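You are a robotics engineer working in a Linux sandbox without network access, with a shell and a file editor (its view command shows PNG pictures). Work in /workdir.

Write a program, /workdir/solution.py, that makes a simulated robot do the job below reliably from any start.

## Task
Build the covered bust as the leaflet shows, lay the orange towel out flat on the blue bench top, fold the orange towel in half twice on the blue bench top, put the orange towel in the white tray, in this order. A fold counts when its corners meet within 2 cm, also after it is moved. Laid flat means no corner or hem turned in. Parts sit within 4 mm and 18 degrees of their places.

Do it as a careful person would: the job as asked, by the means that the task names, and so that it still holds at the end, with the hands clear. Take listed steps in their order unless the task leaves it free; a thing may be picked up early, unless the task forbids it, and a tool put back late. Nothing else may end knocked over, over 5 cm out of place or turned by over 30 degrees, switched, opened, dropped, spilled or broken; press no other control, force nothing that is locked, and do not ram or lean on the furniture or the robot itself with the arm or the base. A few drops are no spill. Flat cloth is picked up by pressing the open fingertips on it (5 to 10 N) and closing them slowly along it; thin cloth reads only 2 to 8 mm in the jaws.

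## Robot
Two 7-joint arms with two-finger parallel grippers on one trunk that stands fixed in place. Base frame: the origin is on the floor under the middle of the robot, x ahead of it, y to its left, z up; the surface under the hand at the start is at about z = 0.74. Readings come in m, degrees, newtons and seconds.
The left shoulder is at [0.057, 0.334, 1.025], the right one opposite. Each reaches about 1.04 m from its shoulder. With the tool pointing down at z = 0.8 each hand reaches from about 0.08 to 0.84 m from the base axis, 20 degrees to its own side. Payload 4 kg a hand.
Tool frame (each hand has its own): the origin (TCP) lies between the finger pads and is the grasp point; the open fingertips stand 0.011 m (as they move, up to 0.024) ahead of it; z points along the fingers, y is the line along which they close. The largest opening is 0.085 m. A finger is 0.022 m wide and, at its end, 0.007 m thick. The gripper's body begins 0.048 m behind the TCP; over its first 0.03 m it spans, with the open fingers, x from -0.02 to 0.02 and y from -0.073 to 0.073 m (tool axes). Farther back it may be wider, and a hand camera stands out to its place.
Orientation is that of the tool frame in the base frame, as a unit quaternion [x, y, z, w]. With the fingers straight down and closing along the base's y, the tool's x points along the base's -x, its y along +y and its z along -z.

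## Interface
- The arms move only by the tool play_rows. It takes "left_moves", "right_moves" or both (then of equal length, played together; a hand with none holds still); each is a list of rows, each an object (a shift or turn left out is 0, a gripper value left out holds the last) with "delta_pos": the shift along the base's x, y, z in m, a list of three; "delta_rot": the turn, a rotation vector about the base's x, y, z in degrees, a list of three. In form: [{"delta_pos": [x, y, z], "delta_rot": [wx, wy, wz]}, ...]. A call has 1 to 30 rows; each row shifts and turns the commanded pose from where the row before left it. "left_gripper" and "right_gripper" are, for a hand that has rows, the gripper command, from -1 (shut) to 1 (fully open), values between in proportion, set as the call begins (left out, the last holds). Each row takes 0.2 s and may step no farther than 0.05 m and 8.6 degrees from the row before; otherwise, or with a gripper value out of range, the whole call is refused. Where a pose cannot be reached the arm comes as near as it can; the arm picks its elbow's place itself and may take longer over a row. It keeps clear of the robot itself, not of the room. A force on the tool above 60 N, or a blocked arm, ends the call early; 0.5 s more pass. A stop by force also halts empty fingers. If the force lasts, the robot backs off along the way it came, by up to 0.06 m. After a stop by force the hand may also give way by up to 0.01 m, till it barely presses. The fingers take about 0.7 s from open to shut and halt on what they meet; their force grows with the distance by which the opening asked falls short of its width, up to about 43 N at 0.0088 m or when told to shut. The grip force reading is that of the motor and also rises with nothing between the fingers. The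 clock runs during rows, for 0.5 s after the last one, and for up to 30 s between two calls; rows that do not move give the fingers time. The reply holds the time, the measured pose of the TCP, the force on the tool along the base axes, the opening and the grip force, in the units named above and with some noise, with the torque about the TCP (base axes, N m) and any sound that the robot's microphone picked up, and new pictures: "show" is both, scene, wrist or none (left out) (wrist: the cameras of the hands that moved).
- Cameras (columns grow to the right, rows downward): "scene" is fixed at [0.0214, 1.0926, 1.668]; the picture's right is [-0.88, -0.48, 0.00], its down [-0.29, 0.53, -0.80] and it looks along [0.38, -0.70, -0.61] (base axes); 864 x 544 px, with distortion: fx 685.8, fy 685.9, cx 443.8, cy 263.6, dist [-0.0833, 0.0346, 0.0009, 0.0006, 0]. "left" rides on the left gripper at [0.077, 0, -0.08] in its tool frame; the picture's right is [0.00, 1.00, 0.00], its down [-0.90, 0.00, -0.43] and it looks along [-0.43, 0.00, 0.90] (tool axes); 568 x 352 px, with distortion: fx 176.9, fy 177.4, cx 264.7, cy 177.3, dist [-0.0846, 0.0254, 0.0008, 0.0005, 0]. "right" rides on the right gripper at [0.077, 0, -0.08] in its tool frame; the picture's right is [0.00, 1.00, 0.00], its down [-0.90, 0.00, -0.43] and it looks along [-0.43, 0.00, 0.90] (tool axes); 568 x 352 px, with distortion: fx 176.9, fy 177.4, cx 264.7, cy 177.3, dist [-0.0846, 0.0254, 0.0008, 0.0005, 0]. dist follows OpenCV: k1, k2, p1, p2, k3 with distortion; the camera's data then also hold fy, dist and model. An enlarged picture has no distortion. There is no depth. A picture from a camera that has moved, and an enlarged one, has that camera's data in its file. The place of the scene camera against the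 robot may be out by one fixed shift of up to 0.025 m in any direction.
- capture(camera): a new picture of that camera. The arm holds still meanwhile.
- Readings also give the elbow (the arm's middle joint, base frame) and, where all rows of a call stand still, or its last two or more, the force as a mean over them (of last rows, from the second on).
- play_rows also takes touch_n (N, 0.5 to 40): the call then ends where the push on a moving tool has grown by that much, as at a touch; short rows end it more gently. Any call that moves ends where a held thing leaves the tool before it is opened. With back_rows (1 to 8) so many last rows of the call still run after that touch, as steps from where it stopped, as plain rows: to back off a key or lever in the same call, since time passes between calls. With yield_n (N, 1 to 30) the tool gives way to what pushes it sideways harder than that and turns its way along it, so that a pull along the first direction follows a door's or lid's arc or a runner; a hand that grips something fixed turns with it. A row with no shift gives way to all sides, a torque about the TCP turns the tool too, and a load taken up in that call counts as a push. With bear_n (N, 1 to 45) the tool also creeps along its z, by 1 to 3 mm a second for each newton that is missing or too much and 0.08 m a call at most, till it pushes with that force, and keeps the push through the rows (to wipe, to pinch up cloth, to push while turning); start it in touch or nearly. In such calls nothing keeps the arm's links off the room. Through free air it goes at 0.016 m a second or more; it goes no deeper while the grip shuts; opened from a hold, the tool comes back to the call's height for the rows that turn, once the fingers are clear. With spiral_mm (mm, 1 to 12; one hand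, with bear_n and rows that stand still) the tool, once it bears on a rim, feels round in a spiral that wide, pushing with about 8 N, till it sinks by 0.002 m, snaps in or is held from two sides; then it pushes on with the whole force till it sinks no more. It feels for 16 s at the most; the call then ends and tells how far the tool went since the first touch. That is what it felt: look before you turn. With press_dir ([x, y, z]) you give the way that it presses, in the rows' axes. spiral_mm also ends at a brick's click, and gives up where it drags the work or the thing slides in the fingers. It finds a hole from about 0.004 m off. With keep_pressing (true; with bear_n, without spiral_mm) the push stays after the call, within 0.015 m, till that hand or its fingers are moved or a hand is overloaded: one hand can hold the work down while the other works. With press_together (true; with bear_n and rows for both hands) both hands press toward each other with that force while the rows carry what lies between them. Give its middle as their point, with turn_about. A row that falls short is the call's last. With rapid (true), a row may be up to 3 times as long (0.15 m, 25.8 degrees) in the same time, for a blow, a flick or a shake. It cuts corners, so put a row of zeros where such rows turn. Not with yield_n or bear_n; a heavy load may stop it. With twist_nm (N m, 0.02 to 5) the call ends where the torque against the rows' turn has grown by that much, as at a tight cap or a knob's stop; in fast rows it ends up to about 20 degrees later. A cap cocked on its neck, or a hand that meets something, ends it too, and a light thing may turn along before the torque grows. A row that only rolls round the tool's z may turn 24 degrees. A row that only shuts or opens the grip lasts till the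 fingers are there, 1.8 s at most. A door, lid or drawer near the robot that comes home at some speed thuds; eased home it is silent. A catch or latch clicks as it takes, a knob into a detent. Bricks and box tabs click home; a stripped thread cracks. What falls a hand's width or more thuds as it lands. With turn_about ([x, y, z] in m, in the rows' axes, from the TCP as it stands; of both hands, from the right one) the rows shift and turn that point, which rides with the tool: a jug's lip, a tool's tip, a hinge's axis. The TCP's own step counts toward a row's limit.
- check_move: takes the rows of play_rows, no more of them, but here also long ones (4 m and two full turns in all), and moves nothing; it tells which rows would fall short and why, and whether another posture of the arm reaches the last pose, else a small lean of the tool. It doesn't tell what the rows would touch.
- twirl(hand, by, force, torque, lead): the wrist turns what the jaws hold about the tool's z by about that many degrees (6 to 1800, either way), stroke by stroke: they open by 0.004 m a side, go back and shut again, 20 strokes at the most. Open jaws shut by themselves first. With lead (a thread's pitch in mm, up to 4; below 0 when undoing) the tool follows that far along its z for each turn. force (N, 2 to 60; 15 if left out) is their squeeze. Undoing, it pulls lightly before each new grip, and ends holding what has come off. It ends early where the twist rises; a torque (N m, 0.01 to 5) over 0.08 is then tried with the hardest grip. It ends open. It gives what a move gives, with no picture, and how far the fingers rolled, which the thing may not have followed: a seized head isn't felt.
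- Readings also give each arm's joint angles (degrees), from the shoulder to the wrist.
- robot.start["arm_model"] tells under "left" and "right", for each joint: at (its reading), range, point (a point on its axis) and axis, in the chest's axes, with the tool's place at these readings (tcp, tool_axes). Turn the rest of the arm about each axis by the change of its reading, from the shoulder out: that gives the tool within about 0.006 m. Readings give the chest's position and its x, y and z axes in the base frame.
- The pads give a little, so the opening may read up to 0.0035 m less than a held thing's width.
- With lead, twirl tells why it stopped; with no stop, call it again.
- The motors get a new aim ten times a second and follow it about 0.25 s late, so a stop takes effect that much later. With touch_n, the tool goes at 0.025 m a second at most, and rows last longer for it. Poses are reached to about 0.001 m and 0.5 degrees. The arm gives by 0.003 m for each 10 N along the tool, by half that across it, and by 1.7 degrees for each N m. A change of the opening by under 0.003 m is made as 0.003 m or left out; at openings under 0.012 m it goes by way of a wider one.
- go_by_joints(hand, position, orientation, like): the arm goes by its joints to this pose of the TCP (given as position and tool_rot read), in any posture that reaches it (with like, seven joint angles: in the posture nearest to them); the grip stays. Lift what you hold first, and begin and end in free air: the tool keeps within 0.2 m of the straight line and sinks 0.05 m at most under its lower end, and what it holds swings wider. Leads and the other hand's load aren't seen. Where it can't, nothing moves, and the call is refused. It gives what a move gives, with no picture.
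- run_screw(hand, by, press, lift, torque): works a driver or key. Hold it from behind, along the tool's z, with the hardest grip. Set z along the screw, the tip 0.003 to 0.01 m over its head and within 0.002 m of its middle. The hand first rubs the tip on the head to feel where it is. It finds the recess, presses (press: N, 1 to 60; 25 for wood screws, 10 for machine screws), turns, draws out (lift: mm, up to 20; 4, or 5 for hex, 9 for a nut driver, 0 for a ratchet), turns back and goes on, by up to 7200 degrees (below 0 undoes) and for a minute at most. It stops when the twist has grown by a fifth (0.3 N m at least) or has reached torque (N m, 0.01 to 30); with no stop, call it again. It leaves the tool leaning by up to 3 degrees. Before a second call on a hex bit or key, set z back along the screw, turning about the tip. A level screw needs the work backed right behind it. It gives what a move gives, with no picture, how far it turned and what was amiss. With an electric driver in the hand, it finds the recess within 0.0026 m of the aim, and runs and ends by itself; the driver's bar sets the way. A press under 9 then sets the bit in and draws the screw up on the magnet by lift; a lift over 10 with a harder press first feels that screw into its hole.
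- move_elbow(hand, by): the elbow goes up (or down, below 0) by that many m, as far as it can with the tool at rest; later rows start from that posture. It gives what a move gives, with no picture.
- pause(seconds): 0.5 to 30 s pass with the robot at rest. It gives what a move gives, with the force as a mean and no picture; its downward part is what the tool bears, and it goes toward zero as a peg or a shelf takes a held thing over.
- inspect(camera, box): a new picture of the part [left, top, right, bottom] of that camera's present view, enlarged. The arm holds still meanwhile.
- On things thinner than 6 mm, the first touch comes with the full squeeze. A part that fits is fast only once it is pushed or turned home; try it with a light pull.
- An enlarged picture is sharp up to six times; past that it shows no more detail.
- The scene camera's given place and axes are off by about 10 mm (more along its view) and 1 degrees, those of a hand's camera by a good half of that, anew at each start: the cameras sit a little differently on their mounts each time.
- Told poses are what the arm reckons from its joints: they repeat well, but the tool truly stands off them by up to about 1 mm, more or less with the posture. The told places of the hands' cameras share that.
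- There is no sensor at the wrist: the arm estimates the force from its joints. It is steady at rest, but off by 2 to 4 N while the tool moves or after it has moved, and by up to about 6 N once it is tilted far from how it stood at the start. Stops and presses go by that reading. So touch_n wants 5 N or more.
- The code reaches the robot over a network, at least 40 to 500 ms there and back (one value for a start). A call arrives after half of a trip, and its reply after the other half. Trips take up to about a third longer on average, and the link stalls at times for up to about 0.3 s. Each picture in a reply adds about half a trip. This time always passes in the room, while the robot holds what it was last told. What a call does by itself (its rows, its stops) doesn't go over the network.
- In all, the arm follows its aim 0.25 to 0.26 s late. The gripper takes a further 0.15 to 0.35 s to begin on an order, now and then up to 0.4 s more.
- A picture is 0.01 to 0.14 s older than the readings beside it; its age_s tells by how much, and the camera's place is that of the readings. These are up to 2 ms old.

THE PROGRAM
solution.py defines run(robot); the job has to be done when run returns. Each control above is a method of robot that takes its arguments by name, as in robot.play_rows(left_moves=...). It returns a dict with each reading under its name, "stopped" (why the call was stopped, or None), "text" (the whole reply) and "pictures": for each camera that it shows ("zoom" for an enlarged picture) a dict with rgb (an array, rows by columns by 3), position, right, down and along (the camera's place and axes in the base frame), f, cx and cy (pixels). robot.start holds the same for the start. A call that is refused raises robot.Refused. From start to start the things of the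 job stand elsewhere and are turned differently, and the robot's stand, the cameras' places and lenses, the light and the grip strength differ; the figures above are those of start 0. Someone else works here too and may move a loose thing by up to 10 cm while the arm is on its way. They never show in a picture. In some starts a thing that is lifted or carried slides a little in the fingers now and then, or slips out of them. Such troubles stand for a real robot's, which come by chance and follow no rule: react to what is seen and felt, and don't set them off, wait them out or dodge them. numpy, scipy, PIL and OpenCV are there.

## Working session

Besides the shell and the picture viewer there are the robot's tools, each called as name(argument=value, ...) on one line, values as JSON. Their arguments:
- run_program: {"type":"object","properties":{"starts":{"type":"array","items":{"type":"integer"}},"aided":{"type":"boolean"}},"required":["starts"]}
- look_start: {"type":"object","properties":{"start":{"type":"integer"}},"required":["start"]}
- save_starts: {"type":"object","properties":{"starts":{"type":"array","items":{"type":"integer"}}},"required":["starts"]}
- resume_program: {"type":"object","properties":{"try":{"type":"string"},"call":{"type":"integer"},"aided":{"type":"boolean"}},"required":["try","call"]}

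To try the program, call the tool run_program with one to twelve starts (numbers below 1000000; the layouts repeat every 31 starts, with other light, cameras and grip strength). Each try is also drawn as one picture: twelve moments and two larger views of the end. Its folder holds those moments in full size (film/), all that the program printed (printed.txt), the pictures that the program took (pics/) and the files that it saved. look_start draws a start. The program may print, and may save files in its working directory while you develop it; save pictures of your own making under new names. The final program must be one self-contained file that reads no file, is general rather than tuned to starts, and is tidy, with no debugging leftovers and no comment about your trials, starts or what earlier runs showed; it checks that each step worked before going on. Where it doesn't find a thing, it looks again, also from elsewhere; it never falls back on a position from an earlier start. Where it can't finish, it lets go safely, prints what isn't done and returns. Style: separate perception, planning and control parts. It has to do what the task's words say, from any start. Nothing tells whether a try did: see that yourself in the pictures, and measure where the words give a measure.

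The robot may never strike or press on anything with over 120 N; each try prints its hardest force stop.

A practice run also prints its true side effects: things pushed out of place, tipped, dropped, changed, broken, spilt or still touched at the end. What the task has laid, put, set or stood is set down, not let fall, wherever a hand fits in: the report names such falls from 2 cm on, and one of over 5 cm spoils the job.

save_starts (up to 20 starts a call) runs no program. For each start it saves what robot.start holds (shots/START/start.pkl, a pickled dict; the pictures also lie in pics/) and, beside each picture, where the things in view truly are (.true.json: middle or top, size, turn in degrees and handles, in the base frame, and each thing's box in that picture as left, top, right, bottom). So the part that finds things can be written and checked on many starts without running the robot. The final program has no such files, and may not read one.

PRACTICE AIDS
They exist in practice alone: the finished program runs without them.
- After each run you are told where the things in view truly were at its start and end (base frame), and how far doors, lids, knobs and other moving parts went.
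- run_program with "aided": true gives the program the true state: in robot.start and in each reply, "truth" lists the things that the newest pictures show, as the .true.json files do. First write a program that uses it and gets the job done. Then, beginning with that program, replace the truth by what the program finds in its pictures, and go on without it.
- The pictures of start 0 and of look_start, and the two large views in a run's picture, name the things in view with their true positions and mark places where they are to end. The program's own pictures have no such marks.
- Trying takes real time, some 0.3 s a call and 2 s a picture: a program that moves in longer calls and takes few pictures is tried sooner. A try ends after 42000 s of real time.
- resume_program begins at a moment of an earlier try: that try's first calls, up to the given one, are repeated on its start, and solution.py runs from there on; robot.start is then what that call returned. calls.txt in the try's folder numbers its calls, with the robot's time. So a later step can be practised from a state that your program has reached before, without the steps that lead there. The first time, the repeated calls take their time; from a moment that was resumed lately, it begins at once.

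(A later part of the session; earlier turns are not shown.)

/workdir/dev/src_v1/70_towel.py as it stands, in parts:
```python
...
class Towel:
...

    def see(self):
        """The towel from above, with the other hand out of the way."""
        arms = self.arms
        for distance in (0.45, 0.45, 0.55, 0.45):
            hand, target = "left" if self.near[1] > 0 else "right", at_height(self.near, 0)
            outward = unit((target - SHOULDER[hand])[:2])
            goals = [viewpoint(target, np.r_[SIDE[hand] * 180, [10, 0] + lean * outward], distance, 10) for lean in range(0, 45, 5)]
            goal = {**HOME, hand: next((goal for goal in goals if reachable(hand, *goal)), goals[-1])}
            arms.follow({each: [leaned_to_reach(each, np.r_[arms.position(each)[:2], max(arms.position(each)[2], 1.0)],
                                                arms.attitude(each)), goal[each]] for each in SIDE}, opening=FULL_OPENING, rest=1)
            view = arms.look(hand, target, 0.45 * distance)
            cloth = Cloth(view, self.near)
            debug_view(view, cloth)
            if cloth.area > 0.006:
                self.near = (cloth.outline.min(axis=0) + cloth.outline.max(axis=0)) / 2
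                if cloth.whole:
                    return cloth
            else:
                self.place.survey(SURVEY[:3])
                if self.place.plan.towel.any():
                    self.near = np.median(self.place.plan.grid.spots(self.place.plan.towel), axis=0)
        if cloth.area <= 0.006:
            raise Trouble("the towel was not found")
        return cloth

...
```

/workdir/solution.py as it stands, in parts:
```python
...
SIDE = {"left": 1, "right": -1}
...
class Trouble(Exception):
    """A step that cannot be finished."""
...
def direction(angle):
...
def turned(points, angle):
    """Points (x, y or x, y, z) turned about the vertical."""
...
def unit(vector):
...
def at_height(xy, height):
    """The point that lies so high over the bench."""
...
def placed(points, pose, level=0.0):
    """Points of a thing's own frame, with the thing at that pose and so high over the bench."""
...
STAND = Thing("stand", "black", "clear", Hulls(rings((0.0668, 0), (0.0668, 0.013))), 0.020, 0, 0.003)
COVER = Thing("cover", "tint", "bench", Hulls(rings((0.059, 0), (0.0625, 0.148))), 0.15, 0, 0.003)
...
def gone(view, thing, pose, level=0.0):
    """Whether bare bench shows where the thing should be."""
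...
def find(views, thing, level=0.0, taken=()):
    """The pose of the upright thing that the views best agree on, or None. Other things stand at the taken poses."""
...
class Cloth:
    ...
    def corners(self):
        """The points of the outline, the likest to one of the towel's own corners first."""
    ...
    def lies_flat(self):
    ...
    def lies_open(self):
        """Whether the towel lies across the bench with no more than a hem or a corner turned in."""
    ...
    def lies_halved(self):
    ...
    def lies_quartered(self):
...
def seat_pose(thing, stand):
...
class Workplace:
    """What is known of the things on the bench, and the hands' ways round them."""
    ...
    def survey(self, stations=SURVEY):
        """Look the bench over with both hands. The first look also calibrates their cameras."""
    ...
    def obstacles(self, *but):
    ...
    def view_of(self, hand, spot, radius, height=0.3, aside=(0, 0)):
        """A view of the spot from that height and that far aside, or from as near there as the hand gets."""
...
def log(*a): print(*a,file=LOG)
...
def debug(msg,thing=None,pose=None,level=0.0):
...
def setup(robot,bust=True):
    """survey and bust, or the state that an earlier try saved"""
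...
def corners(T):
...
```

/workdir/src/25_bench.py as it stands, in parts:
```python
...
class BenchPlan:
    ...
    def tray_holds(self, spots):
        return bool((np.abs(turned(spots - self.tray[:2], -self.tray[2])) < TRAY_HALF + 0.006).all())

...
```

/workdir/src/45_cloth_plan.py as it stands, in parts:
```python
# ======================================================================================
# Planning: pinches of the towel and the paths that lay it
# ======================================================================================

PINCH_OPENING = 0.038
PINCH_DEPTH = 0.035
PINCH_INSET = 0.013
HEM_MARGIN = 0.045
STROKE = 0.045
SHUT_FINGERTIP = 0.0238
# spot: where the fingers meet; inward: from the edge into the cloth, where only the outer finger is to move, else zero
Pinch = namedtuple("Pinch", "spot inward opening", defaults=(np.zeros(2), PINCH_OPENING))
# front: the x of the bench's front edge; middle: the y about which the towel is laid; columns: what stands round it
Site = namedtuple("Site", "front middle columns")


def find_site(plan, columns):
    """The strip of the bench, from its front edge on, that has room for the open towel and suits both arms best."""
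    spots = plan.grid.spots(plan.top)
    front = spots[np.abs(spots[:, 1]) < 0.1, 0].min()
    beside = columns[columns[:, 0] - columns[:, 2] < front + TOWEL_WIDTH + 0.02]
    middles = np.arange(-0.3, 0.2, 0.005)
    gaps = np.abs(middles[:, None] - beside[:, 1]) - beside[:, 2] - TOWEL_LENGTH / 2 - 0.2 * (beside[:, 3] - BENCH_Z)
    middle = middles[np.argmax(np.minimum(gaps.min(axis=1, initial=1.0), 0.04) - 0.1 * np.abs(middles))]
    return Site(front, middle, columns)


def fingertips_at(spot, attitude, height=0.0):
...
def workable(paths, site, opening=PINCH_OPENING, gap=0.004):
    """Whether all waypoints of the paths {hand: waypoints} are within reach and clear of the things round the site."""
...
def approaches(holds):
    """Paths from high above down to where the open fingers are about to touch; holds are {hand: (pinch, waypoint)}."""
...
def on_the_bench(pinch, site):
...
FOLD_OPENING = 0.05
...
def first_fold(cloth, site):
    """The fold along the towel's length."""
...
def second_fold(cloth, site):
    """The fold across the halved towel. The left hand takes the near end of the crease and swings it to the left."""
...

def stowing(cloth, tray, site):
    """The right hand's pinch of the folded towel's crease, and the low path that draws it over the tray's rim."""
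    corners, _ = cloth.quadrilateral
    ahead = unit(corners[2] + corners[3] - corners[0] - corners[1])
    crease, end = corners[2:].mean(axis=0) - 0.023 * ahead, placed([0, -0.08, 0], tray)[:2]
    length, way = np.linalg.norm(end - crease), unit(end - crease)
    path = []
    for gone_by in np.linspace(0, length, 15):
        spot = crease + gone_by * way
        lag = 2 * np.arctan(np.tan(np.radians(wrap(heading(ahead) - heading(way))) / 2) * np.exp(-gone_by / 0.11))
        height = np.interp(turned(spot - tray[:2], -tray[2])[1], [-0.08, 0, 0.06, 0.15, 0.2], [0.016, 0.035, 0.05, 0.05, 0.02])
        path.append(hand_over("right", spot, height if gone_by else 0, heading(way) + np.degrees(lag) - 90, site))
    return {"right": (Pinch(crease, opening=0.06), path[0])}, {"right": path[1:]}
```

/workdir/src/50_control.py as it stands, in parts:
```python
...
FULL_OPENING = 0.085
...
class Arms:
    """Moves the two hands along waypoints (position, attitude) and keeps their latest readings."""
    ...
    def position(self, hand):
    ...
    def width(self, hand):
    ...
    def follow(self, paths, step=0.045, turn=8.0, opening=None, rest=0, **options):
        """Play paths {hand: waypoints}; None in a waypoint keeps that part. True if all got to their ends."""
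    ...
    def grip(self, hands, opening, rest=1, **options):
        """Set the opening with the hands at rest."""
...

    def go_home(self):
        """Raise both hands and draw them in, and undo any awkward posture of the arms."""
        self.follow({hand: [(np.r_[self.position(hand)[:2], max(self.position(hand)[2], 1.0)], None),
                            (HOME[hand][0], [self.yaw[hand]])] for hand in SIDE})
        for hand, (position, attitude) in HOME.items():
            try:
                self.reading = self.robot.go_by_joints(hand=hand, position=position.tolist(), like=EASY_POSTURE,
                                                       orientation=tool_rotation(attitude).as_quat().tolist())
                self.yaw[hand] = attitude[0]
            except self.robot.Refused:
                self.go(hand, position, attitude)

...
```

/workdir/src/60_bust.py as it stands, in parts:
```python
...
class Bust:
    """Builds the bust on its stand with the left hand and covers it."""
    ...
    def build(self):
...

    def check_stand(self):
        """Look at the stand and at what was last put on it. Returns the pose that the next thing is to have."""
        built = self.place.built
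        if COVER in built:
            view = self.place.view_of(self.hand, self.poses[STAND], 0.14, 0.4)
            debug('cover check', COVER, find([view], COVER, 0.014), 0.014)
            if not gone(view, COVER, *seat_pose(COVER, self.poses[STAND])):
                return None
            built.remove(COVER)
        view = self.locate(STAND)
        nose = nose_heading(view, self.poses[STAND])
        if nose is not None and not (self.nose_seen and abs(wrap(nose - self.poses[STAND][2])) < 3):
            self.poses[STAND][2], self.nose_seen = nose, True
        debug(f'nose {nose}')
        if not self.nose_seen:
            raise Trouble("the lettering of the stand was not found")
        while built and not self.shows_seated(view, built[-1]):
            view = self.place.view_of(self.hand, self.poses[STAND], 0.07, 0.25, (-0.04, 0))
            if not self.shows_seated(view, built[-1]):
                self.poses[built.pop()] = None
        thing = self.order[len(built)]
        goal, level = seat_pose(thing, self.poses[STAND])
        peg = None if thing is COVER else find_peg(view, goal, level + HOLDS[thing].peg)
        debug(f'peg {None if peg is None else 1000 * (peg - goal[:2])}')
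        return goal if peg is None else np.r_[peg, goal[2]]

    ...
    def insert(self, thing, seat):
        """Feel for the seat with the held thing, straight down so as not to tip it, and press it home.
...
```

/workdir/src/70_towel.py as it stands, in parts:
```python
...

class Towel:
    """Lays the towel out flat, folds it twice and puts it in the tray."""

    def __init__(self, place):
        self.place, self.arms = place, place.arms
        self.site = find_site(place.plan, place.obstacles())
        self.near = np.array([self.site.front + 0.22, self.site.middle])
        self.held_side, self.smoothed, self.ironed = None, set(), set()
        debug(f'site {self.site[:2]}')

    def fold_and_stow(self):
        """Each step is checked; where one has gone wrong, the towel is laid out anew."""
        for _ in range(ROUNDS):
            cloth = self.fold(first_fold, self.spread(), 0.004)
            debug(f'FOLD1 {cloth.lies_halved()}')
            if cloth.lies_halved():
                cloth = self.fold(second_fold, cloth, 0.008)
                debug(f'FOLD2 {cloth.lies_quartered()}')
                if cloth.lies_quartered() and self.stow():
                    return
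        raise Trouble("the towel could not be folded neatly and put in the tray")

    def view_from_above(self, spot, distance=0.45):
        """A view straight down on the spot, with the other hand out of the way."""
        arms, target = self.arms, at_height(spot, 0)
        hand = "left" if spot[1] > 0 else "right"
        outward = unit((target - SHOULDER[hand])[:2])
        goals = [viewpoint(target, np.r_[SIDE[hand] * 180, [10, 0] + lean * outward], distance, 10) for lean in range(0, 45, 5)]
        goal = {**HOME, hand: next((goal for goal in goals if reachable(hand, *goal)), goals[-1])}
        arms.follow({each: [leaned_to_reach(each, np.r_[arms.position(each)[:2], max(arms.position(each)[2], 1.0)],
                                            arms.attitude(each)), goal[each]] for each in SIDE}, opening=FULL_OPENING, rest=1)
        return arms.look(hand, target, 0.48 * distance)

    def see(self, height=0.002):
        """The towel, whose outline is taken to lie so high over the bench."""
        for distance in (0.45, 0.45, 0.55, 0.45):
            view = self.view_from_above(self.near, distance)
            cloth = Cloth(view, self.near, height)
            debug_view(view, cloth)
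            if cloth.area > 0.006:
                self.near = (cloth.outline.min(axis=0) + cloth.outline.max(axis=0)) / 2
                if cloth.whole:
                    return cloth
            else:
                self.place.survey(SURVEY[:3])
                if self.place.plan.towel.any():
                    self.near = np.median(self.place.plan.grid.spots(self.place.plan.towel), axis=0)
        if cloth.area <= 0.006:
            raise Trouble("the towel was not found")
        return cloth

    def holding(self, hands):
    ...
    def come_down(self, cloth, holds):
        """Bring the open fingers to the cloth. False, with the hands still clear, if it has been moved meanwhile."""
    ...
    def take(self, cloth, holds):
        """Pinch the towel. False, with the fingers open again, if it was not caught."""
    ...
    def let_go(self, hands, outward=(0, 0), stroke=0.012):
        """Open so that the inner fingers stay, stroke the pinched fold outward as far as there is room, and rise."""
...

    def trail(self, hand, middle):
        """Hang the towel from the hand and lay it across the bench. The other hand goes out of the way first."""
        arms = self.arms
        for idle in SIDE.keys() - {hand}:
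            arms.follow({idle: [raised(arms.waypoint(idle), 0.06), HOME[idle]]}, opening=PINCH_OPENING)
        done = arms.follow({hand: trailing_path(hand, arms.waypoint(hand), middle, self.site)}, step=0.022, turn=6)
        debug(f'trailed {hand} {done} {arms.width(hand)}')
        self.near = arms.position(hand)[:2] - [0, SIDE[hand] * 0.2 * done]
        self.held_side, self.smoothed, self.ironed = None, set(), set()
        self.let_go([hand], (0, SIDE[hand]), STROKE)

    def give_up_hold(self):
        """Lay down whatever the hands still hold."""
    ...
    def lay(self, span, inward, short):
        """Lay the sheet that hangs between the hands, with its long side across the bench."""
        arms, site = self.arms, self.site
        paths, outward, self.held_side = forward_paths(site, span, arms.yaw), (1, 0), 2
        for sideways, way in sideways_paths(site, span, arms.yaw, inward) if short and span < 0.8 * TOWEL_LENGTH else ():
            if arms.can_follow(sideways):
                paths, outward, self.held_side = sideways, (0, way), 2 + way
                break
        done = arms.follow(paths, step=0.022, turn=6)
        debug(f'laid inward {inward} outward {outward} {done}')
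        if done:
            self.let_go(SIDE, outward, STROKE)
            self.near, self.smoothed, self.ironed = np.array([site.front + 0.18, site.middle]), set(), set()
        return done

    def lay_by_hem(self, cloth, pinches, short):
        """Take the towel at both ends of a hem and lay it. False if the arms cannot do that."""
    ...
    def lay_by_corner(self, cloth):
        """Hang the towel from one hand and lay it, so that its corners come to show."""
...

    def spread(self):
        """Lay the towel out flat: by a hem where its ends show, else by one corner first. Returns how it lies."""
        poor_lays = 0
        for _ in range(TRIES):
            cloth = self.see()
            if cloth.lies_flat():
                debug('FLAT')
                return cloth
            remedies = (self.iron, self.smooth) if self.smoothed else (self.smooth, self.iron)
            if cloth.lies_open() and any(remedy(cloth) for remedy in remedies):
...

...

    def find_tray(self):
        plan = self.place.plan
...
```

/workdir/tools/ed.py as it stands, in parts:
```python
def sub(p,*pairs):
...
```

View /workdir/view/a.png

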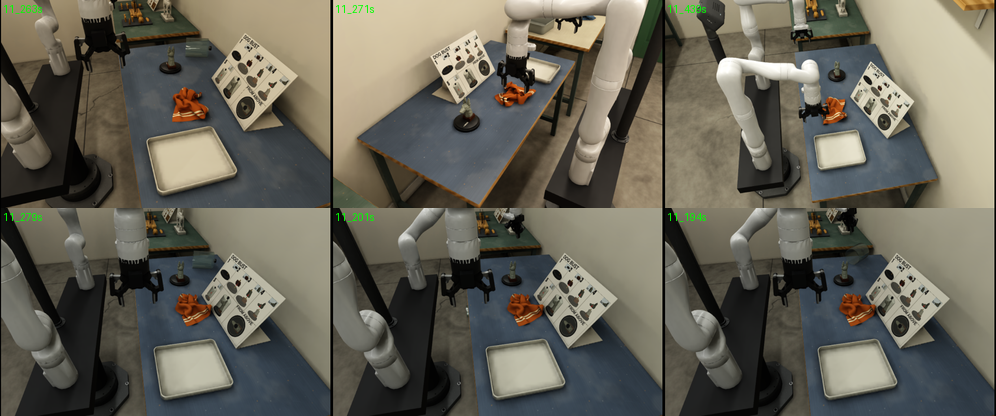

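```bash
cd /workdir && python3 - <<'E'
import sys;sys.path.insert(0,'tools')
from ed import sub
sub('src/70_towel.py',
(("class Towel:","    def view_from_above("),'''class Towel:
    """Lays the towel out flat, folds it twice and puts it in the tray."""

    def __init__(self, place):
        self.place, self.arms = place, place.arms
        self.site = find_site(place.plan, place.obstacles())
        self.near = np.array([self.site.front + 0.22, self.site.middle])
        self.folds, self.crease_side, self.poor_lays = 0, None, 0
        self.held_side, self.dragged, self.ironed = None, set(), set()
        debug(f'site {self.site[:2]}')

    def fold_and_stow(self):
        """Look, and make the move that the towel is ready for. Where a fold has gone wrong, it is laid out anew."""
        for _ in range(60):
            cloth = self.see()
            if self.folds == 2 and cloth.lies_quartered():
                debug('QUARTERED')
                if self.place.plan.tray_holds(cloth.outline):
                    return
                self.stow(cloth)
            elif self.folds >= 1 and cloth.lies_halved() and self.fold(cloth, second_fold(cloth, self.site)):
                self.folds = 2
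            elif cloth.lies_flat() and self.fold(cloth, first_fold(cloth, self.site)):
                self.folds = 1
            else:
                self.spread(cloth)
        raise Trouble("the towel did not come to lie as it should")

'''),
("""    def see(self, height=0.002):
        \"\"\"The towel, whose outline is taken to lie so high over the bench.\"\"\"
""","""    def see(self):
        \"\"\"The towel as it lies now.\"\"\"
        height = 0.002 * 2 ** self.folds + 0.004 * self.place.plan.tray_holds(self.near)
"""),
("""        self.near = arms.position(hand)[:2] - [0, SIDE[hand] * 0.2 * done]
        self.held_side, self.smoothed, self.ironed = None, set(), set()
""","""        self.laid_anew(arms.position(hand)[:2] - [0, SIDE[hand] * 0.2 * done])
"""),
("    def trail(self, hand, middle):",'''    def laid_anew(self, near, held_side=None):
        self.near, self.held_side, self.dragged, self.ironed = near, held_side, set(), set()

    def trail(self, hand, middle):'''),
("paths, outward, self.held_side = forward_paths","paths, outward, held_side = forward_paths"),
("paths, outward, self.held_side = sideways","paths, outward, held_side = sideways"),
("            self.near, self.smoothed, self.ironed = np.array([site.front + 0.18, site.middle]), set(), set()\n",
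 "            self.laid_anew(np.array([site.front + 0.18, site.middle]), held_side)\n"),
("self.smoothed","self.dragged"),
(("    def spread(self):","    def find_tray(self):"),'''    def spread(self, cloth):
        """One move toward a flat towel: tidy it if it lies open, else lay it by a hem whose ends show, or by a corner."""
        remedies = (self.iron, self.smooth) if self.dragged else (self.smooth, self.iron)
        if cloth.lies_open() and any(remedy(cloth) for remedy in remedies):
            return
        self.poor_lays = 0 if cloth.lies_open() else self.poor_lays + 1
        pairs = [pair for pair in (long_side_pinches if cloth.lies_open() else hem_pinches)(cloth)
                 if pair[0] > 0.15 and all(on_the_bench(pinch, self.site) for pinch in pair[1])]
        pairs.sort(key=lambda pair: 0.5 * (pair[1][0].spot[0] + pair[1][1].spot[0]) - pair[0])
        debug(f'pairs {[(round(float(odds), 2), np.round(1000 * np.r_[p[0].spot, p[1].spot]).astype(int).tolist(), int(s)) for odds, p, s in pairs[:2]]}')
        if self.poor_lays > 3 or self.folds == 2 or not any(self.lay_by_hem(cloth, *pair[1:]) for pair in pairs):
            self.lay_by_corner(cloth)
            self.poor_lays = 0
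        self.folds = 0

    def fold(self, cloth, fold):
        """One try at that fold. False if the towel lies where the hands cannot make it."""
        arms = self.arms
        if not workable({hand: path[2:] for hand, path in approaches(fold.holds).items()}, self.site, FOLD_OPENING):
            debug('fold not workable')
            return False
        debug(f'FOLD {self.folds + 1}')
        if self.take(cloth, fold.holds):
            if arms.follow(fold.hoist, step=0.02, turn=6, rest=2) and arms.follow(fold.lay, step=0.015):
                self.let_go(SIDE, (1, 0))
                self.laid_anew(np.array([self.site.front + 0.13, self.site.middle]))
                self.crease_side = direction(0)
            else:
                self.give_up_hold()
        return True

    def stow(self, cloth):
        """One try at drawing the folded towel into the tray by its crease."""
        arms = self.arms
        self.find_tray()
        holds, path = stowing(cloth, self.crease_side, self.place.plan.tray, self.site)
        if self.come_down(cloth, holds):
            for opening in (0.04, 0.02, 0):
                arms.grip(holds, opening, rest=2)
            debug(f'regrasp {arms.width("right")}')
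            if self.holding(holds):
                arms.follow(path, step=0.015)
                self.crease_side = direction(arms.yaw["right"] + 90)
                self.near = arms.position("right")[:2] - 0.08 * self.crease_side
            self.let_go(holds, self.crease_side)

'''))
sub('src/45_cloth_plan.py',
("def stowing(cloth, tray, site):","def stowing(cloth, crease_side, tray, site):"),
("""    ahead = unit(corners[2] + corners[3] - corners[0] - corners[1])
    crease, end = corners[2:].mean(axis=0) - 0.023 * ahead, placed([0, -0.08, 0], tray)[:2]
""","""    edge = max((corners + np.roll(corners, 1, axis=0)) / 2 - corners.mean(axis=0), key=lambda edge: edge @ crease_side)
    ahead = unit(edge)
    crease, end = corners.mean(axis=0) + edge - 0.023 * ahead, placed([0, -0.08, 0], tray)[:2]
"""))
sub('src/25_bench.py',("        return bool((np.abs(turned(spots","        return self.tray is not None and bool((np.abs(turned(spots"))
sub('src/60_bust.py',
("""        if COVER in built:
            view = self.place.view_of(self.hand, self.poses[STAND], 0.14, 0.4)
            debug('cover check', COVER, find([view], COVER, 0.014), 0.014)
            if not gone(view, COVER, *seat_pose(COVER, self.poses[STAND])):
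                return None
""","""        if COVER in built:
            if self.covered():
                return None
"""),
("    def check_stand(self):",'''    def covered(self):
        """Whether the cover shows on the stand."""
        view = self.place.view_of(self.hand, self.poses[STAND], 0.14, 0.4)
        debug('cover check', COVER, find([view], COVER, 0.014), 0.014)
        return not gone(view, COVER, *seat_pose(COVER, self.poses[STAND]))

    def check_stand(self):'''))
sub('src/50_control.py',("    def go_home(self):",'''    def set_down(self):
        """Lower whatever the hands hold until it bears on something, and open them."""
        hands = [hand for hand in SIDE if self.width(hand) > 0.0008 and self.reading[hand + "_finger_force"] > 10]
        if hands:
            self.follow({hand: [(at_height(self.position(hand), 0.03), None)] for hand in hands}, step=0.005, touch_n=7)
            self.grip(hands, FULL_OPENING, rest=4)

    def go_home(self):'''))
open('/workdir/src/80_run.py','w').write('''# ======================================================================================
# Job: the whole of it
# ======================================================================================


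def run(robot):
    arms = Arms(robot)
    place = Workplace(arms)
    bust = Bust(place)
    to_do = ["build the covered bust", "lay the towel flat, fold it twice and put it in the tray"]
    try:
        place.survey()
        bust.build()
        to_do.pop(0)
        arms.go_home()
        Towel(place).fold_and_stow()
        to_do.pop(0)
        arms.go_home()
        if not bust.covered():
            to_do.append("keep the bust covered")
            raise Trouble("the cover no longer shows on the stand")
        print("The covered bust is built, and the folded towel lies in the tray.")
    except (Trouble, robot.Refused) as trouble:
        print(f"Not done: {'; '.join(to_do)} ({trouble}).")
        arms.set_down()
    arms.go_home()
''')
E
cat > dev/d1.py <<'E'
def run(robot):
    S,A,P=setup(robot);A.go_home();T=Towel(P)
    try: T.fold_and_stow();log('DONE')
    except Trouble as e: log(e)
    A.go_home();log('covered',Bust(P).covered());A.go_home()
E
cat > tools/final.py <<'E'
"""src -> solution.py with all debug statements stripped"""
import ast,glob
s=''.join(open(f).read() for f in sorted(glob.glob('/workdir/src/*.py')));L=s.split('\n');drop=set()
isdbg=lambda n:isinstance(n,ast.Expr) and isinstance(n.value,ast.Call) and getattr(n.value.func,'id','').startswith('debug')
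for n in ast.walk(ast.parse(s)):
    if isdbg(n) or isinstance(n,ast.If) and all(map(isdbg,n.body)) and not n.orelse: drop|=set(range(n.lineno-1,n.end_lineno))
s='\n'.join(l for i,l in enumerate(L) if i not in drop).rstrip()+'\n';ast.parse(s);assert 'debug' not in s and 'TRUTH' not in s
open('/workdir/solution.py','w').write(s);print(len(s.split('\n')),'lines')
E
python3 tools/final.py; ./mk.sh d1
```

```text
1961 lines
```

run_program(starts=[0,3,7,8,11,13,14,15,16,17], aided=true)

```text
start 0: the program ran to its end; ended at 1332 s after 641 calls; force stops 0; side effects: none; picture: runs/057_start0/film.png
truly, at the start (base frame, m): walnut plinth middle [0.505, 0.332, 0.761], turned -121.0 degrees; grey bust neck middle [0.436, 0.429, 0.772], turned 59.0 degrees; grey bust head middle [0.427, 0.18, 0.773], turned -22.0 degrees; clear dust cover middle [0.668, 0.507, 0.825], turned 28.0 degrees; orange towel middle [0.556, -0.039, 0.758], its own corners [[0.532, 0.002, 0.741], [0.645, 0.035, 0.761], [0.614, -0.051, 0.775], [0.482, -0.156, 0.741]], 30% lying open; blue bench top top [0.72, 0.0, 0.74], turned -90.0 degrees; white tray top [0.56, -0.37, 0.744], turned -90.0 degrees; bust stand middle [0.665, 0.29, 0.757], turned -90.0 degrees; white tray middle [0.56, -0.37, 0.755], turned -90.0 degrees
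truly, at the end (base frame, m): walnut plinth middle [0.666, 0.268, 0.781], turned -92.0 degrees; grey bust neck middle [0.666, 0.274, 0.814], turned -93.0 degrees; grey bust head middle [0.666, 0.3, 0.863], turned -90.0 degrees; clear dust cover middle [0.664, 0.291, 0.839], turned 27.0 degrees; orange towel middle [0.533, -0.362, 0.749], its own corners [[0.597, -0.27, 0.747], [0.597, -0.294, 0.751], [0.603, -0.275, 0.745], [0.597, -0.269, 0.745]], 26% lying open; blue bench top top [0.72, 0.0, 0.74], turned -90.0 degrees; white tray top [0.516, -0.359, 0.744], turned -81.0 degrees; white tray middle [0.516, -0.359, 0.755], turned -81.0 degrees; bust stand middle [0.665, 0.29, 0.757], turned -90.0 degrees

start 3: the program crashed; ended at 403 s after 279 calls; force stops 2, the hardest at 159 N; side effects: none; picture: runs/057_start3/film.png
truly, at the start (base frame, m): walnut plinth middle [0.504, 0.395, 0.761], turned -114.0 degrees; grey bust neck middle [0.469, 0.294, 0.772], turned 137.0 degrees; grey bust head middle [0.494, 0.187, 0.773], turned 116.0 degrees; clear dust cover middle [0.636, 0.362, 0.825], turned -97.0 degrees; orange towel middle [0.568, -0.152, 0.757], its own corners [[0.524, -0.119, 0.741], [0.623, -0.063, 0.752], [0.652, -0.154, 0.789], [0.509, -0.29, 0.741]], 34% lying open; blue bench top top [0.72, -0.1, 0.74], turned -90.0 degrees; white tray top [0.56, -0.47, 0.744], turned -90.0 degrees; bust stand middle [0.665, 0.19, 0.757], turned -90.0 degrees; white tray middle [0.56, -0.47, 0.755], turned -90.0 degrees; leaflet middle [0.859, -0.215, 0.873], turned -96.0 degrees
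truly, at the end (base frame, m): walnut plinth middle [0.664, 0.167, 0.781], turned -91.0 degrees; grey bust neck middle [0.524, 0.417, 0.756], turned -67.0 degrees; grey bust head middle [0.494, 0.187, 0.773], turned 116.0 degrees; clear dust cover middle [0.622, 0.317, 0.825], turned -102.0 degrees; orange towel middle [0.568, -0.152, 0.757], its own corners [[0.524, -0.119, 0.741], [0.623, -0.063, 0.752], [0.652, -0.154, 0.789], [0.509, -0.29, 0.741]], 34% lying open; blue bench top top [0.72, -0.1, 0.74], turned -90.0 degrees; white tray top [0.56, -0.47, 0.744], turned -90.0 degrees; white tray middle [0.56, -0.47, 0.755], turned -90.0 degrees
Traceback (most recent call last):
  File "solution.py", line 2060, in run
    S,A,P=setup(robot);A.go_home();T=Towel(P)
          ~~~~~^^^^^^^
  File "solution.py", line 2056, in setup
    if bust: Bust(P).build()
             ~~~~~~~~~~~~~^^
  File "solution.py", line 1486, in build
    self.add(self.order[len(built)], goal)
    ~~~~~~~~^^^^^^^^^^^^^^^^^^^^^^^^^^^^^^
  File "solution.py", line 1563, in add
    self.locate(thing)
    ~~~~~~~~~~~^^^^^^^
  File "solution.py", line 1519, in locate
    raise Trouble(f"the {thing.name} was not found upright")
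<run_path>.Trouble: the neck was not found upright

start 7: the program ran to its end; ended at 2352 s after 1042 calls; force stops 0; side effects: none; picture: runs/057_start7/film.png
truly, at the start (base frame, m): walnut plinth middle [0.468, 0.316, 0.761], turned -23.0 degrees; grey bust neck middle [0.47, 0.124, 0.772], turned 58.0 degrees; grey bust head middle [0.375, 0.281, 0.773], turned 15.0 degrees; clear dust cover middle [0.48, 0.551, 0.825], turned -32.0 degrees; orange towel middle [0.527, -0.008, 0.758], its own corners [[0.485, 0.047, 0.742], [0.625, 0.079, 0.754], [0.577, -0.034, 0.746], [0.442, -0.11, 0.741]], 31% lying open; blue bench top top [0.67, 0.05, 0.74], turned -90.0 degrees; white tray top [0.51, -0.32, 0.744], turned -90.0 degrees; bust stand middle [0.615, 0.34, 0.757], turned -90.0 degrees; white tray middle [0.51, -0.32, 0.755], turned -90.0 degrees
truly, at the end (base frame, m): walnut plinth middle [0.616, 0.317, 0.781], turned 0.0 degrees; grey bust neck middle [0.616, 0.322, 0.814], turned -93.0 degrees; grey bust head middle [0.618, 0.347, 0.863], turned -96.0 degrees; clear dust cover middle [0.614, 0.339, 0.839], turned -34.0 degrees; orange towel middle [0.411, 0.167, 0.749], its own corners [[0.506, 0.332, 0.747], [0.427, 0.227, 0.75], [0.412, -0.016, 0.745], [0.379, -0.003, 0.741]], 41% lying open; blue bench top top [0.67, 0.05, 0.74], turned -90.0 degrees; white tray top [0.51, -0.321, 0.744], turned -90.0 degrees; white tray middle [0.51, -0.321, 0.755], turned -90.0 degrees; bust stand middle [0.615, 0.34, 0.757], turned -90.0 degrees

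start 8: the program ran to its end; ended at 2245 s after 1034 calls; force stops 0; side effects: none; picture: runs/057_start8/film.png
truly, at the start (base frame, m): walnut plinth middle [0.509, 0.326, 0.761], turned 104.0 degrees; grey bust neck middle [0.6, 0.34, 0.772], turned -108.0 degrees; grey bust head middle [0.464, 0.158, 0.773], turned 123.0 degrees; clear dust cover middle [0.707, 0.463, 0.825], turned 5.0 degrees; orange towel middle [0.634, -0.067, 0.76], its own corners [[0.614, -0.021, 0.741], [0.73, -0.023, 0.762], [0.661, -0.086, 0.776], [0.519, -0.152, 0.741]], 29% lying open; blue bench top top [0.77, 0.0, 0.74], turned -90.0 degrees; white tray top [0.61, -0.37, 0.744], turned -90.0 degrees; bust stand middle [0.715, 0.29, 0.757], turned -90.0 degrees
truly, at the end (base frame, m): walnut plinth middle [0.715, 0.268, 0.781], turned 179.0 degrees; grey bust neck middle [0.714, 0.274, 0.814], turned -91.0 degrees; grey bust head middle [0.714, 0.3, 0.863], turned -90.0 degrees; clear dust cover middle [0.714, 0.291, 0.839], turned 4.0 degrees; orange towel middle [0.613, -0.366, 0.748], its own corners [[0.674, -0.273, 0.746], [0.668, -0.278, 0.76], [0.677, -0.282, 0.745], [0.672, -0.274, 0.745]], 26% lying open; blue bench top top [0.77, 0.0, 0.74], turned -90.0 degrees; white tray top [0.61, -0.37, 0.744], turned -90.0 degrees; white tray middle [0.61, -0.37, 0.755], turned -90.0 degrees

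start 11: the program ran to its end; ended at 994 s after 489 calls; force stops 0; side effects: none; picture: runs/057_start11/film.png
truly, at the start (base frame, m): walnut plinth middle [0.427, 0.291, 0.761], turned -64.0 degrees; grey bust neck middle [0.509, 0.335, 0.772], turned -102.0 degrees; grey bust head middle [0.476, 0.161, 0.773], turned -6.0 degrees; clear dust cover middle [0.632, 0.376, 0.825], turned 82.0 degrees; orange towel middle [0.659, -0.127, 0.758], its own corners [[0.638, -0.073, 0.741], [0.754, -0.086, 0.767], [0.705, -0.148, 0.751], [0.541, -0.203, 0.741]], 29% lying open; blue bench top top [0.72, -0.1, 0.74], turned -90.0 degrees; white tray top [0.56, -0.47, 0.744], turned -90.0 degrees; bust stand middle [0.665, 0.19, 0.757], turned -90.0 degrees
truly, at the end (base frame, m): walnut plinth middle [0.666, 0.167, 0.781], turned -1.0 degrees; grey bust neck middle [0.666, 0.172, 0.814], turned -94.0 degrees; grey bust head middle [0.667, 0.198, 0.863], turned -90.0 degrees; clear dust cover middle [0.665, 0.19, 0.839], turned 81.0 degrees; orange towel middle [0.568, -0.473, 0.748], its own corners [[0.634, -0.383, 0.748], [0.637, -0.4, 0.753], [0.632, -0.383, 0.745], [0.631, -0.383, 0.747]], 26% lying open; blue bench top top [0.72, -0.1, 0.74], turned -90.0 degrees; white tray top [0.56, -0.474, 0.744], turned -89.0 degrees; white tray middle [0.56, -0.474, 0.755], turned -89.0 degrees

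start 13: the program ran to its end; ended at 959 s after 506 calls; force stops 0; side effects: none; picture: runs/057_start13/film.png
truly, at the start (base frame, m): walnut plinth middle [0.518, 0.163, 0.761], turned 136.0 degrees; grey bust neck middle [0.668, 0.194, 0.772], turned -179.0 degrees; grey bust head middle [0.434, 0.306, 0.773], turned -57.0 degrees; clear dust cover middle [0.555, 0.578, 0.825], turned -49.0 degrees; orange towel middle [0.649, 0.035, 0.761], its own corners [[0.603, 0.076, 0.741], [0.726, 0.101, 0.754], [0.687, 0.04, 0.766], [0.551, -0.068, 0.741]], 28% lying open; blue bench top top [0.72, 0.05, 0.74], turned -90.0 degrees; white tray top [0.56, -0.32, 0.744], turned -90.0 degrees; bust stand middle [0.665, 0.34, 0.757], turned -90.0 degrees; white tray middle [0.56, -0.32, 0.755], turned -90.0 degrees
truly, at the end (base frame, m): walnut plinth middle [0.665, 0.318, 0.781], turned 179.0 degrees; grey bust neck middle [0.665, 0.324, 0.814], turned -92.0 degrees; grey bust head middle [0.665, 0.35, 0.863], turned -92.0 degrees; clear dust cover middle [0.664, 0.338, 0.839], turned -50.0 degrees; orange towel middle [0.554, -0.326, 0.748], its own corners [[0.614, -0.227, 0.745], [0.606, -0.224, 0.749], [0.603, -0.224, 0.75], [0.602, -0.257, 0.759]], 26% lying open; blue bench top top [0.72, 0.05, 0.74], turned -90.0 degrees; white tray top [0.56, -0.32, 0.744], turned -90.0 degrees; white tray middle [0.56, -0.32, 0.755], turned -90.0 degrees; bust stand middle [0.665, 0.34, 0.757], turned -90.0 degrees

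start 14: the program ran to its end; ended at 551 s after 305 calls; force stops 0; side effects: none; picture: runs/057_start14/film.png
truly, at the start (base frame, m): walnut plinth middle [0.568, 0.126, 0.761], turned -137.0 degrees; grey bust neck middle [0.588, -0.013, 0.772], turned -75.0 degrees; grey bust head middle [0.579, 0.255, 0.773], turned -151.0 degrees; clear dust cover middle [0.73, 0.35, 0.825], turned 7.0 degrees; orange towel middle [0.71, -0.177, 0.76], its own corners [[0.689, -0.13, 0.741], [0.795, -0.105, 0.756], [0.737, -0.209, 0.772], [0.603, -0.264, 0.741]], 28% lying open; blue bench top top [0.77, -0.1, 0.74], turned -90.0 degrees; white tray top [0.61, -0.47, 0.744], turned -90.0 degrees; bust stand middle [0.715, 0.19, 0.757], turned -90.0 degrees
truly, at the end (base frame, m): walnut plinth middle [0.715, 0.168, 0.781], turned 179.0 degrees; grey bust neck middle [0.716, 0.173, 0.814], turned -94.0 degrees; grey bust head middle [0.717, 0.199, 0.863], turned -92.0 degrees; clear dust cover middle [0.715, 0.188, 0.839], turned 6.0 degrees; orange towel middle [0.62, -0.468, 0.748], its own corners [[0.694, -0.391, 0.745], [0.688, -0.385, 0.747], [0.691, -0.382, 0.748], [0.693, -0.383, 0.755]], 26% lying open; blue bench top top [0.77, -0.1, 0.74], turned -90.0 degrees; white tray top [0.61, -0.47, 0.744], turned -90.0 degrees; white tray middle [0.61, -0.47, 0.755], turned -90.0 degrees

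start 15: the program ran to its end; ended at 448 s after 238 calls; force stops 0; side effects: none; picture: runs/057_start15/film.png
truly, at the start (base frame, m): walnut plinth middle [0.523, 0.395, 0.761], turned 13.0 degrees; grey bust neck middle [0.5, 0.1, 0.772], turned 60.0 degrees; grey bust head middle [0.587, 0.105, 0.773], turned -51.0 degrees; clear dust cover middle [0.652, 0.386, 0.825], turned 167.0 degrees; orange towel middle [0.698, -0.164, 0.757], its own corners [[0.67, -0.119, 0.741], [0.8, -0.104, 0.753], [0.765, -0.185, 0.774], [0.596, -0.252, 0.741]], 32% lying open; blue bench top top [0.77, -0.1, 0.74], turned -90.0 degrees; white tray top [0.61, -0.47, 0.744], turned -90.0 degrees; bust stand middle [0.715, 0.19, 0.757], turned -90.0 degrees; white tray middle [0.61, -0.47, 0.755], turned -90.0 degrees
truly, at the end (base frame, m): walnut plinth middle [0.716, 0.167, 0.781], turned -1.0 degrees; grey bust neck middle [0.716, 0.172, 0.814], turned -92.0 degrees; grey bust head middle [0.718, 0.198, 0.863], turned -94.0 degrees; clear dust cover middle [0.716, 0.188, 0.839], turned 166.0 degrees; orange towel middle [0.617, -0.474, 0.748], its own corners [[0.686, -0.383, 0.745], [0.678, -0.384, 0.747], [0.683, -0.381, 0.749], [0.69, -0.404, 0.754]], 27% lying open; blue bench top top [0.77, -0.1, 0.74], turned -90.0 degrees; white tray top [0.61, -0.47, 0.744], turned -90.0 degrees; white tray middle [0.61, -0.47, 0.755], turned -90.0 degrees

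start 16: the program ran to its end; ended at 1570 s after 723 calls; force stops 1, the hardest at 77 N; side effects: none; picture: runs/057_start16/film.png
truly, at the start (base frame, m): walnut plinth middle [0.51, 0.234, 0.761], turned -5.0 degrees; grey bust neck middle [0.49, 0.415, 0.772], turned -94.0 degrees; grey bust head middle [0.446, 0.135, 0.773], turned -140.0 degrees; clear dust cover middle [0.709, 0.374, 0.825], turned 3.0 degrees; orange towel middle [0.577, -0.2, 0.759], its own corners [[0.554, -0.149, 0.741], [0.671, -0.158, 0.765], [0.613, -0.228, 0.769], [0.466, -0.281, 0.741]], 30% lying open; blue bench top top [0.72, -0.1, 0.74], turned -90.0 degrees; white tray top [0.56, -0.47, 0.744], turned -90.0 degrees; bust stand middle [0.665, 0.19, 0.757], turned -90.0 degrees; white tray middle [0.56, -0.47, 0.755], turned -90.0 degrees
truly, at the end (base frame, m): walnut plinth middle [0.666, 0.167, 0.781], turned -2.0 degrees; grey bust neck middle [0.666, 0.173, 0.814], turned -93.0 degrees; grey bust head middle [0.667, 0.199, 0.863], turned -92.0 degrees; clear dust cover middle [0.664, 0.191, 0.839], turned 1.0 degrees; orange towel middle [0.544, -0.476, 0.748], its own corners [[0.609, -0.381, 0.751], [0.611, -0.405, 0.761], [0.612, -0.389, 0.745], [0.606, -0.383, 0.749]], 27% lying open; blue bench top top [0.72, -0.1, 0.74], turned -90.0 degrees; white tray top [0.537, -0.469, 0.744], turned -88.0 degrees; white tray middle [0.537, -0.469, 0.755], turned -88.0 degrees

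start 17: the program ran to its end; ended at 2326 s after 1147 calls; force stops 0; side effects: none; picture: runs/057_start17/film.png
truly, at the start (base frame, m): walnut plinth middle [0.442, 0.34, 0.761], turned 124.0 degrees; grey bust neck middle [0.585, 0.153, 0.772], turned 114.0 degrees; grey bust head middle [0.374, 0.125, 0.773], turned 159.0 degrees; clear dust cover middle [0.581, 0.453, 0.825], turned 15.0 degrees; orange towel middle [0.523, -0.063, 0.761], its own corners [[0.492, -0.03, 0.741], [0.595, 0.031, 0.756], [0.571, -0.064, 0.764], [0.447, -0.184, 0.741]], 28% lying open; blue bench top top [0.67, 0.0, 0.74], turned -90.0 degrees; white tray top [0.51, -0.37, 0.744], turned -90.0 degrees; bust stand middle [0.615, 0.29, 0.757], turned -90.0 degrees; white tray middle [0.51, -0.37, 0.755], turned -90.0 degrees; leaflet middle [0.794, -0.105, 0.873], turned -90.0 degrees
truly, at the end (base frame, m): walnut plinth middle [0.616, 0.268, 0.781], turned 89.0 degrees; grey bust neck middle [0.616, 0.273, 0.814], turned -92.0 degrees; grey bust head middle [0.616, 0.299, 0.863], turned -90.0 degrees; clear dust cover middle [0.617, 0.291, 0.839], turned 11.0 degrees; orange towel middle [0.509, -0.028, 0.743], its own corners [[0.624, -0.226, 0.758], [0.37, -0.204, 0.741], [0.391, 0.169, 0.748], [0.583, 0.126, 0.763]], 89% lying open; blue bench top top [0.67, 0.0, 0.74], turned -90.0 degrees; white tray top [0.51, -0.37, 0.744], turned -90.0 degrees; white tray middle [0.51, -0.37, 0.755], turned -90.0 degrees; bust stand middle [0.615, 0.29, 0.757], turned -90.0 degrees
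```

```bash
cd /workdir
cat > tools/brief.py <<'E'
"""one-line story of the towel part: brief.py RUN starts..."""
import sys,re
for s in sys.argv[2:]:
    o=[];L=open(f'/workdir/runs/{sys.argv[1]}_start{s}/log.txt').read()
    for l in L.split('BUST DONE')[-1].split('\n'):
        l=l.split('| w')[0]
        if m:=re.search(r'VIEW(\d+).* open ([\d.]+) top \d+( SPREAD \d+| PAIRS \d+)?.*misfit (\w+)',l):
            a=float(m[2]);o.append(f"{m[1]}:{a*100:.0f}"+(f"/{m[4]}" if a>0.88 or m[3] else '')+(m[3][1]+m[3].split()[1] if m[3] else '')+('cut' if 'whole False' in l else ''))
        elif 'trailed' in l: o.append('T'+('' if 'True' in l else '!'))
        elif m:=re.search(r'laid inward \[\s*(\S+)\s+(\S+?)\s*\] outward \((\S+), (\S+)\) (\w+)',l):
            d=float(m[1])*float(m[3])+float(m[2])*float(m[4]);o.append(('L' if m[3]=='1' else 'S')+('f' if d>0 else '')+('' if m[5]=='True' else '!'))
        elif m:=re.search(r'dragged from side (\d)',l): o.append('d'+m[1])
        elif m:=re.search(r'ironed (\d)',l): o.append('i'+m[1])
        elif m:=re.search(r'FOLD (\d)',l): o.append('F'+m[1])
        elif 'pinched' in l and re.search(r'\), (0\.\d|1\.[0-4])\)',l): o.append('miss')
        else:
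            for k,v in(('give up','giveup'),('left the tool','SLIP'),('towel moved','moved'),('hover short','hover!'),('not workable','unwork'),('regrasp','stow'),('DONE','DONE'),('did not','FAIL'),('STOP','STOP')):
                if k in l: o.append(v);break
    print(f's{s}:',' '.join(o))
E
python3 tools/brief.py 057 0 7 8 11 13 14 15 16 17
```

```text
s0: 1:30 T 2:48 T 3:51 S 4:76 Lf 5:63 T 6:54 SLIP giveup T 7:38 Lf 8:74 Lf 9:99/7 F1 10:52/7P7 F2 11:30/40P40 T 12:42 T 13:50 Lf 14:41/37P25 L 15:44/40P16 giveup T 16:36 T 17:53 S 18:48 19:48 S 20:88 d1 21:95/17 i0 22:95/14 i1 23:96/16 d3 24:99/8 d0 25:100/5 F1 26:51/7P11 F2 27:26/9S18 stow 28:26/8S26 DONE
s7: 1:31 T 2:50 Lf 3:97/6 F1 4:53/6P13 F2 5:28/19S38 T 6:39 SLIP miss 7:39 giveup T 8:33 T 9:47 T 10:64 T 11:51 T 12:60 T 13:55 L 14:78 S! giveup T 15:39 Lf 16:49 miss 17:49 S 18:86 d1 19:92/31 i3 20:83 S 21:79cut 22:79 Lf 23:87 d1 24:89/43 i2 25:92/43 i0 26:92/44 d2 27:92/41 i1 28:92/42 d3 29:93/57 L 30:88 d1 31:90/43 i2 32:95/8 i0 33:96/8 d2 34:98/10 d0 35:97/10 Lf 36:97/16 d2 37:99/13 i1 38:98/9 d0 39:100/10 d1 40:99/10 Lf 41:98/9 d2 42:99/10 i2 43:94/12 i0 44:97/8 d3 45:99/10 d1 46:98/9 Lf 47:99/15 d2 48:99/14 i1 49:98/13 d0 50:98/13 d1 51:99/12 Lf 52:99/7 F1 53:52/8P23 F2 54:29/25S51 T 55:28/20S80 Lf 56:37/35P48 T 57:28 S 58:31 miss 59:31 T 60:43 miss 61:42 miss FAIL
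s8: 1:29 Lf 2:37 hover! 3:37 S 4:71 T 5:49 SLIP S! giveup T 6:37 miss 7:36 T 8:32 T 9:36 T 10:56 SLIP T! 11:22 T 12:38 T 13:52 giveup T 14:39 L 15:38 Lf 16:63 T 17:55 L 18:65 S 19:70 SLIP T! 20:50 T 21:34 miss 22:33 T 23:40 L 24:73 Lf 25:98/7 F1 26:51/15P26 L 27:55/7P34 T 28:45 Lf 29:95/30 d2 30:99/18 i0 31:99/15 i3 32:99/16 d0 33:100/4 F1 34:51/7P10 F2 35:27/16S25 T 36:56 T 37:58 L 38:72 Lf 39:97/7 F1 40:51/7P24 F2 41:30/48S74 T 42:41 T 43:30 miss 44:29 SLIP T! 45:13 T 46:48 Lf 47:98/11 d1 48:98/10 i1 49:98/8 F1 50:49/6P15 F2 51:26/4S18 stow 52:26/4S18 DONE
s11: 1:29 Lf 2:40 miss 3:38 T 4:49 S 5:92/25 d3 6:95/40 i0 7:98/8 d1 8:99/5 F1 9:52/5P12 F2 10:27/11S15 stow 11:28/17S24 T 12:40/58P31 L 13:39/36P44 L 14:39/25P48 L 15:43 T 16:46 L 17:46 Lf 18:98/5 F1 19:52/7P8 F2 20:26/6S17 stow 21:26/6S19 DONE
s13: 1:28 miss 2:28 miss 3:28 T 4:47 Lf 5:79 Lf 6:93/22 d2 7:99/7 i1 8:99/5 d0 9:99/5 F1 10:52/6P26 F2 11:27/15S33 T 12:49 Lf 13:99/4 F1 14:53/17P38 miss 15:52/18P39 miss 16:52/19P39 T 17:45 L 18:85 Lf 19:99/11 d0 20:100/11 i1 21:100/5 F1 22:51/7P19 F2 23:26/4S17 stow 24:26/7S35 DONE
s14: 1:28 Lf 2:45 S 3:87 d3 4:87 d2 5:87 i0 6:87 i1 7:87 d0 8:89/10 Lf 9:100/4 F1 10:52/4P7 F2 11:26/5S18 stow 12:26/2S13 DONE
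s15: 1:32 T 2:61 L 3:96/9 d2 4:100/4 F1 5:50/5P7 F2 6:27/5S16 stow 7:27/6S25 DONE
s16: 1:30 Sf! giveup T 2:45 T 3:43 miss 4:42 giveup T 5:42 L 6:52 T 7:52 L 8:73 Lf 9:97/51 d1 10:96/50 i2 11:92/17 d2 12:93/15 Lf 13:97/10 d2 14:100/5 F1 15:51/12P33 Lf 16:98/5 F1 17:52/8P9 F2 18:26/18S32 T 19:41 Lf 20:58 giveup T 21:45 Sf! giveup STOP T! 22:70cut 23:70 SLIP T! 24:38 miss 25:38 T 26:47 T 27:51 T 28:42 L 29:75 30:75 31:75 T 32:54 Lf 33:98/6 F1 34:52/6P16 F2 hover! 35:52/7P16 F3 36:26/9S23 stow 37:27/5S26 DONE
s17: 1:28 T 2:48 miss 3:47 miss 4:45 miss 5:45 T 6:49 Lf 7:88 d2 8:88 d0 9:89/4 d3 10:88 Lf 11:100/4 F1 12:52/5P11 F2 13:29/35S64 T 14:37 L 15:50/10P6 Lf 16:98/18 d2 17:100/21 i2 18:100/4 F1 19:49/11P17 Lf 20:100/6 F1 21:51/7P10 F2 22:28/33S65 T 23:48 Lf 24:98/14 d2 25:100/14 i2 26:100/8 d3 27:99/6 F1 28:51/11P9 Lf 29:64 Lf 30:82 SLIP T! 31:20 hover! 32:20 T 33:42 giveup T 34:38 Lf 35:80 S! giveup T 36:43 T 37:47 Lf 38:56 Lf 39:95/18 d2 40:97/14 i2 41:98/8 i3 42:98/8 d3 43:98/9 L 44:99/9 d2 45:100/4 F1 46:51/9P14 F2 47:28/16S52 miss 48:29/20S52 L 49:38 T 50:39 Lf 51:40 L 52:45 L 53:33 T 54:38 Sf 55:25 miss 56:25 miss 57:24 miss 58:24 T 59:48 Lf 60:55 Lf FAIL
```

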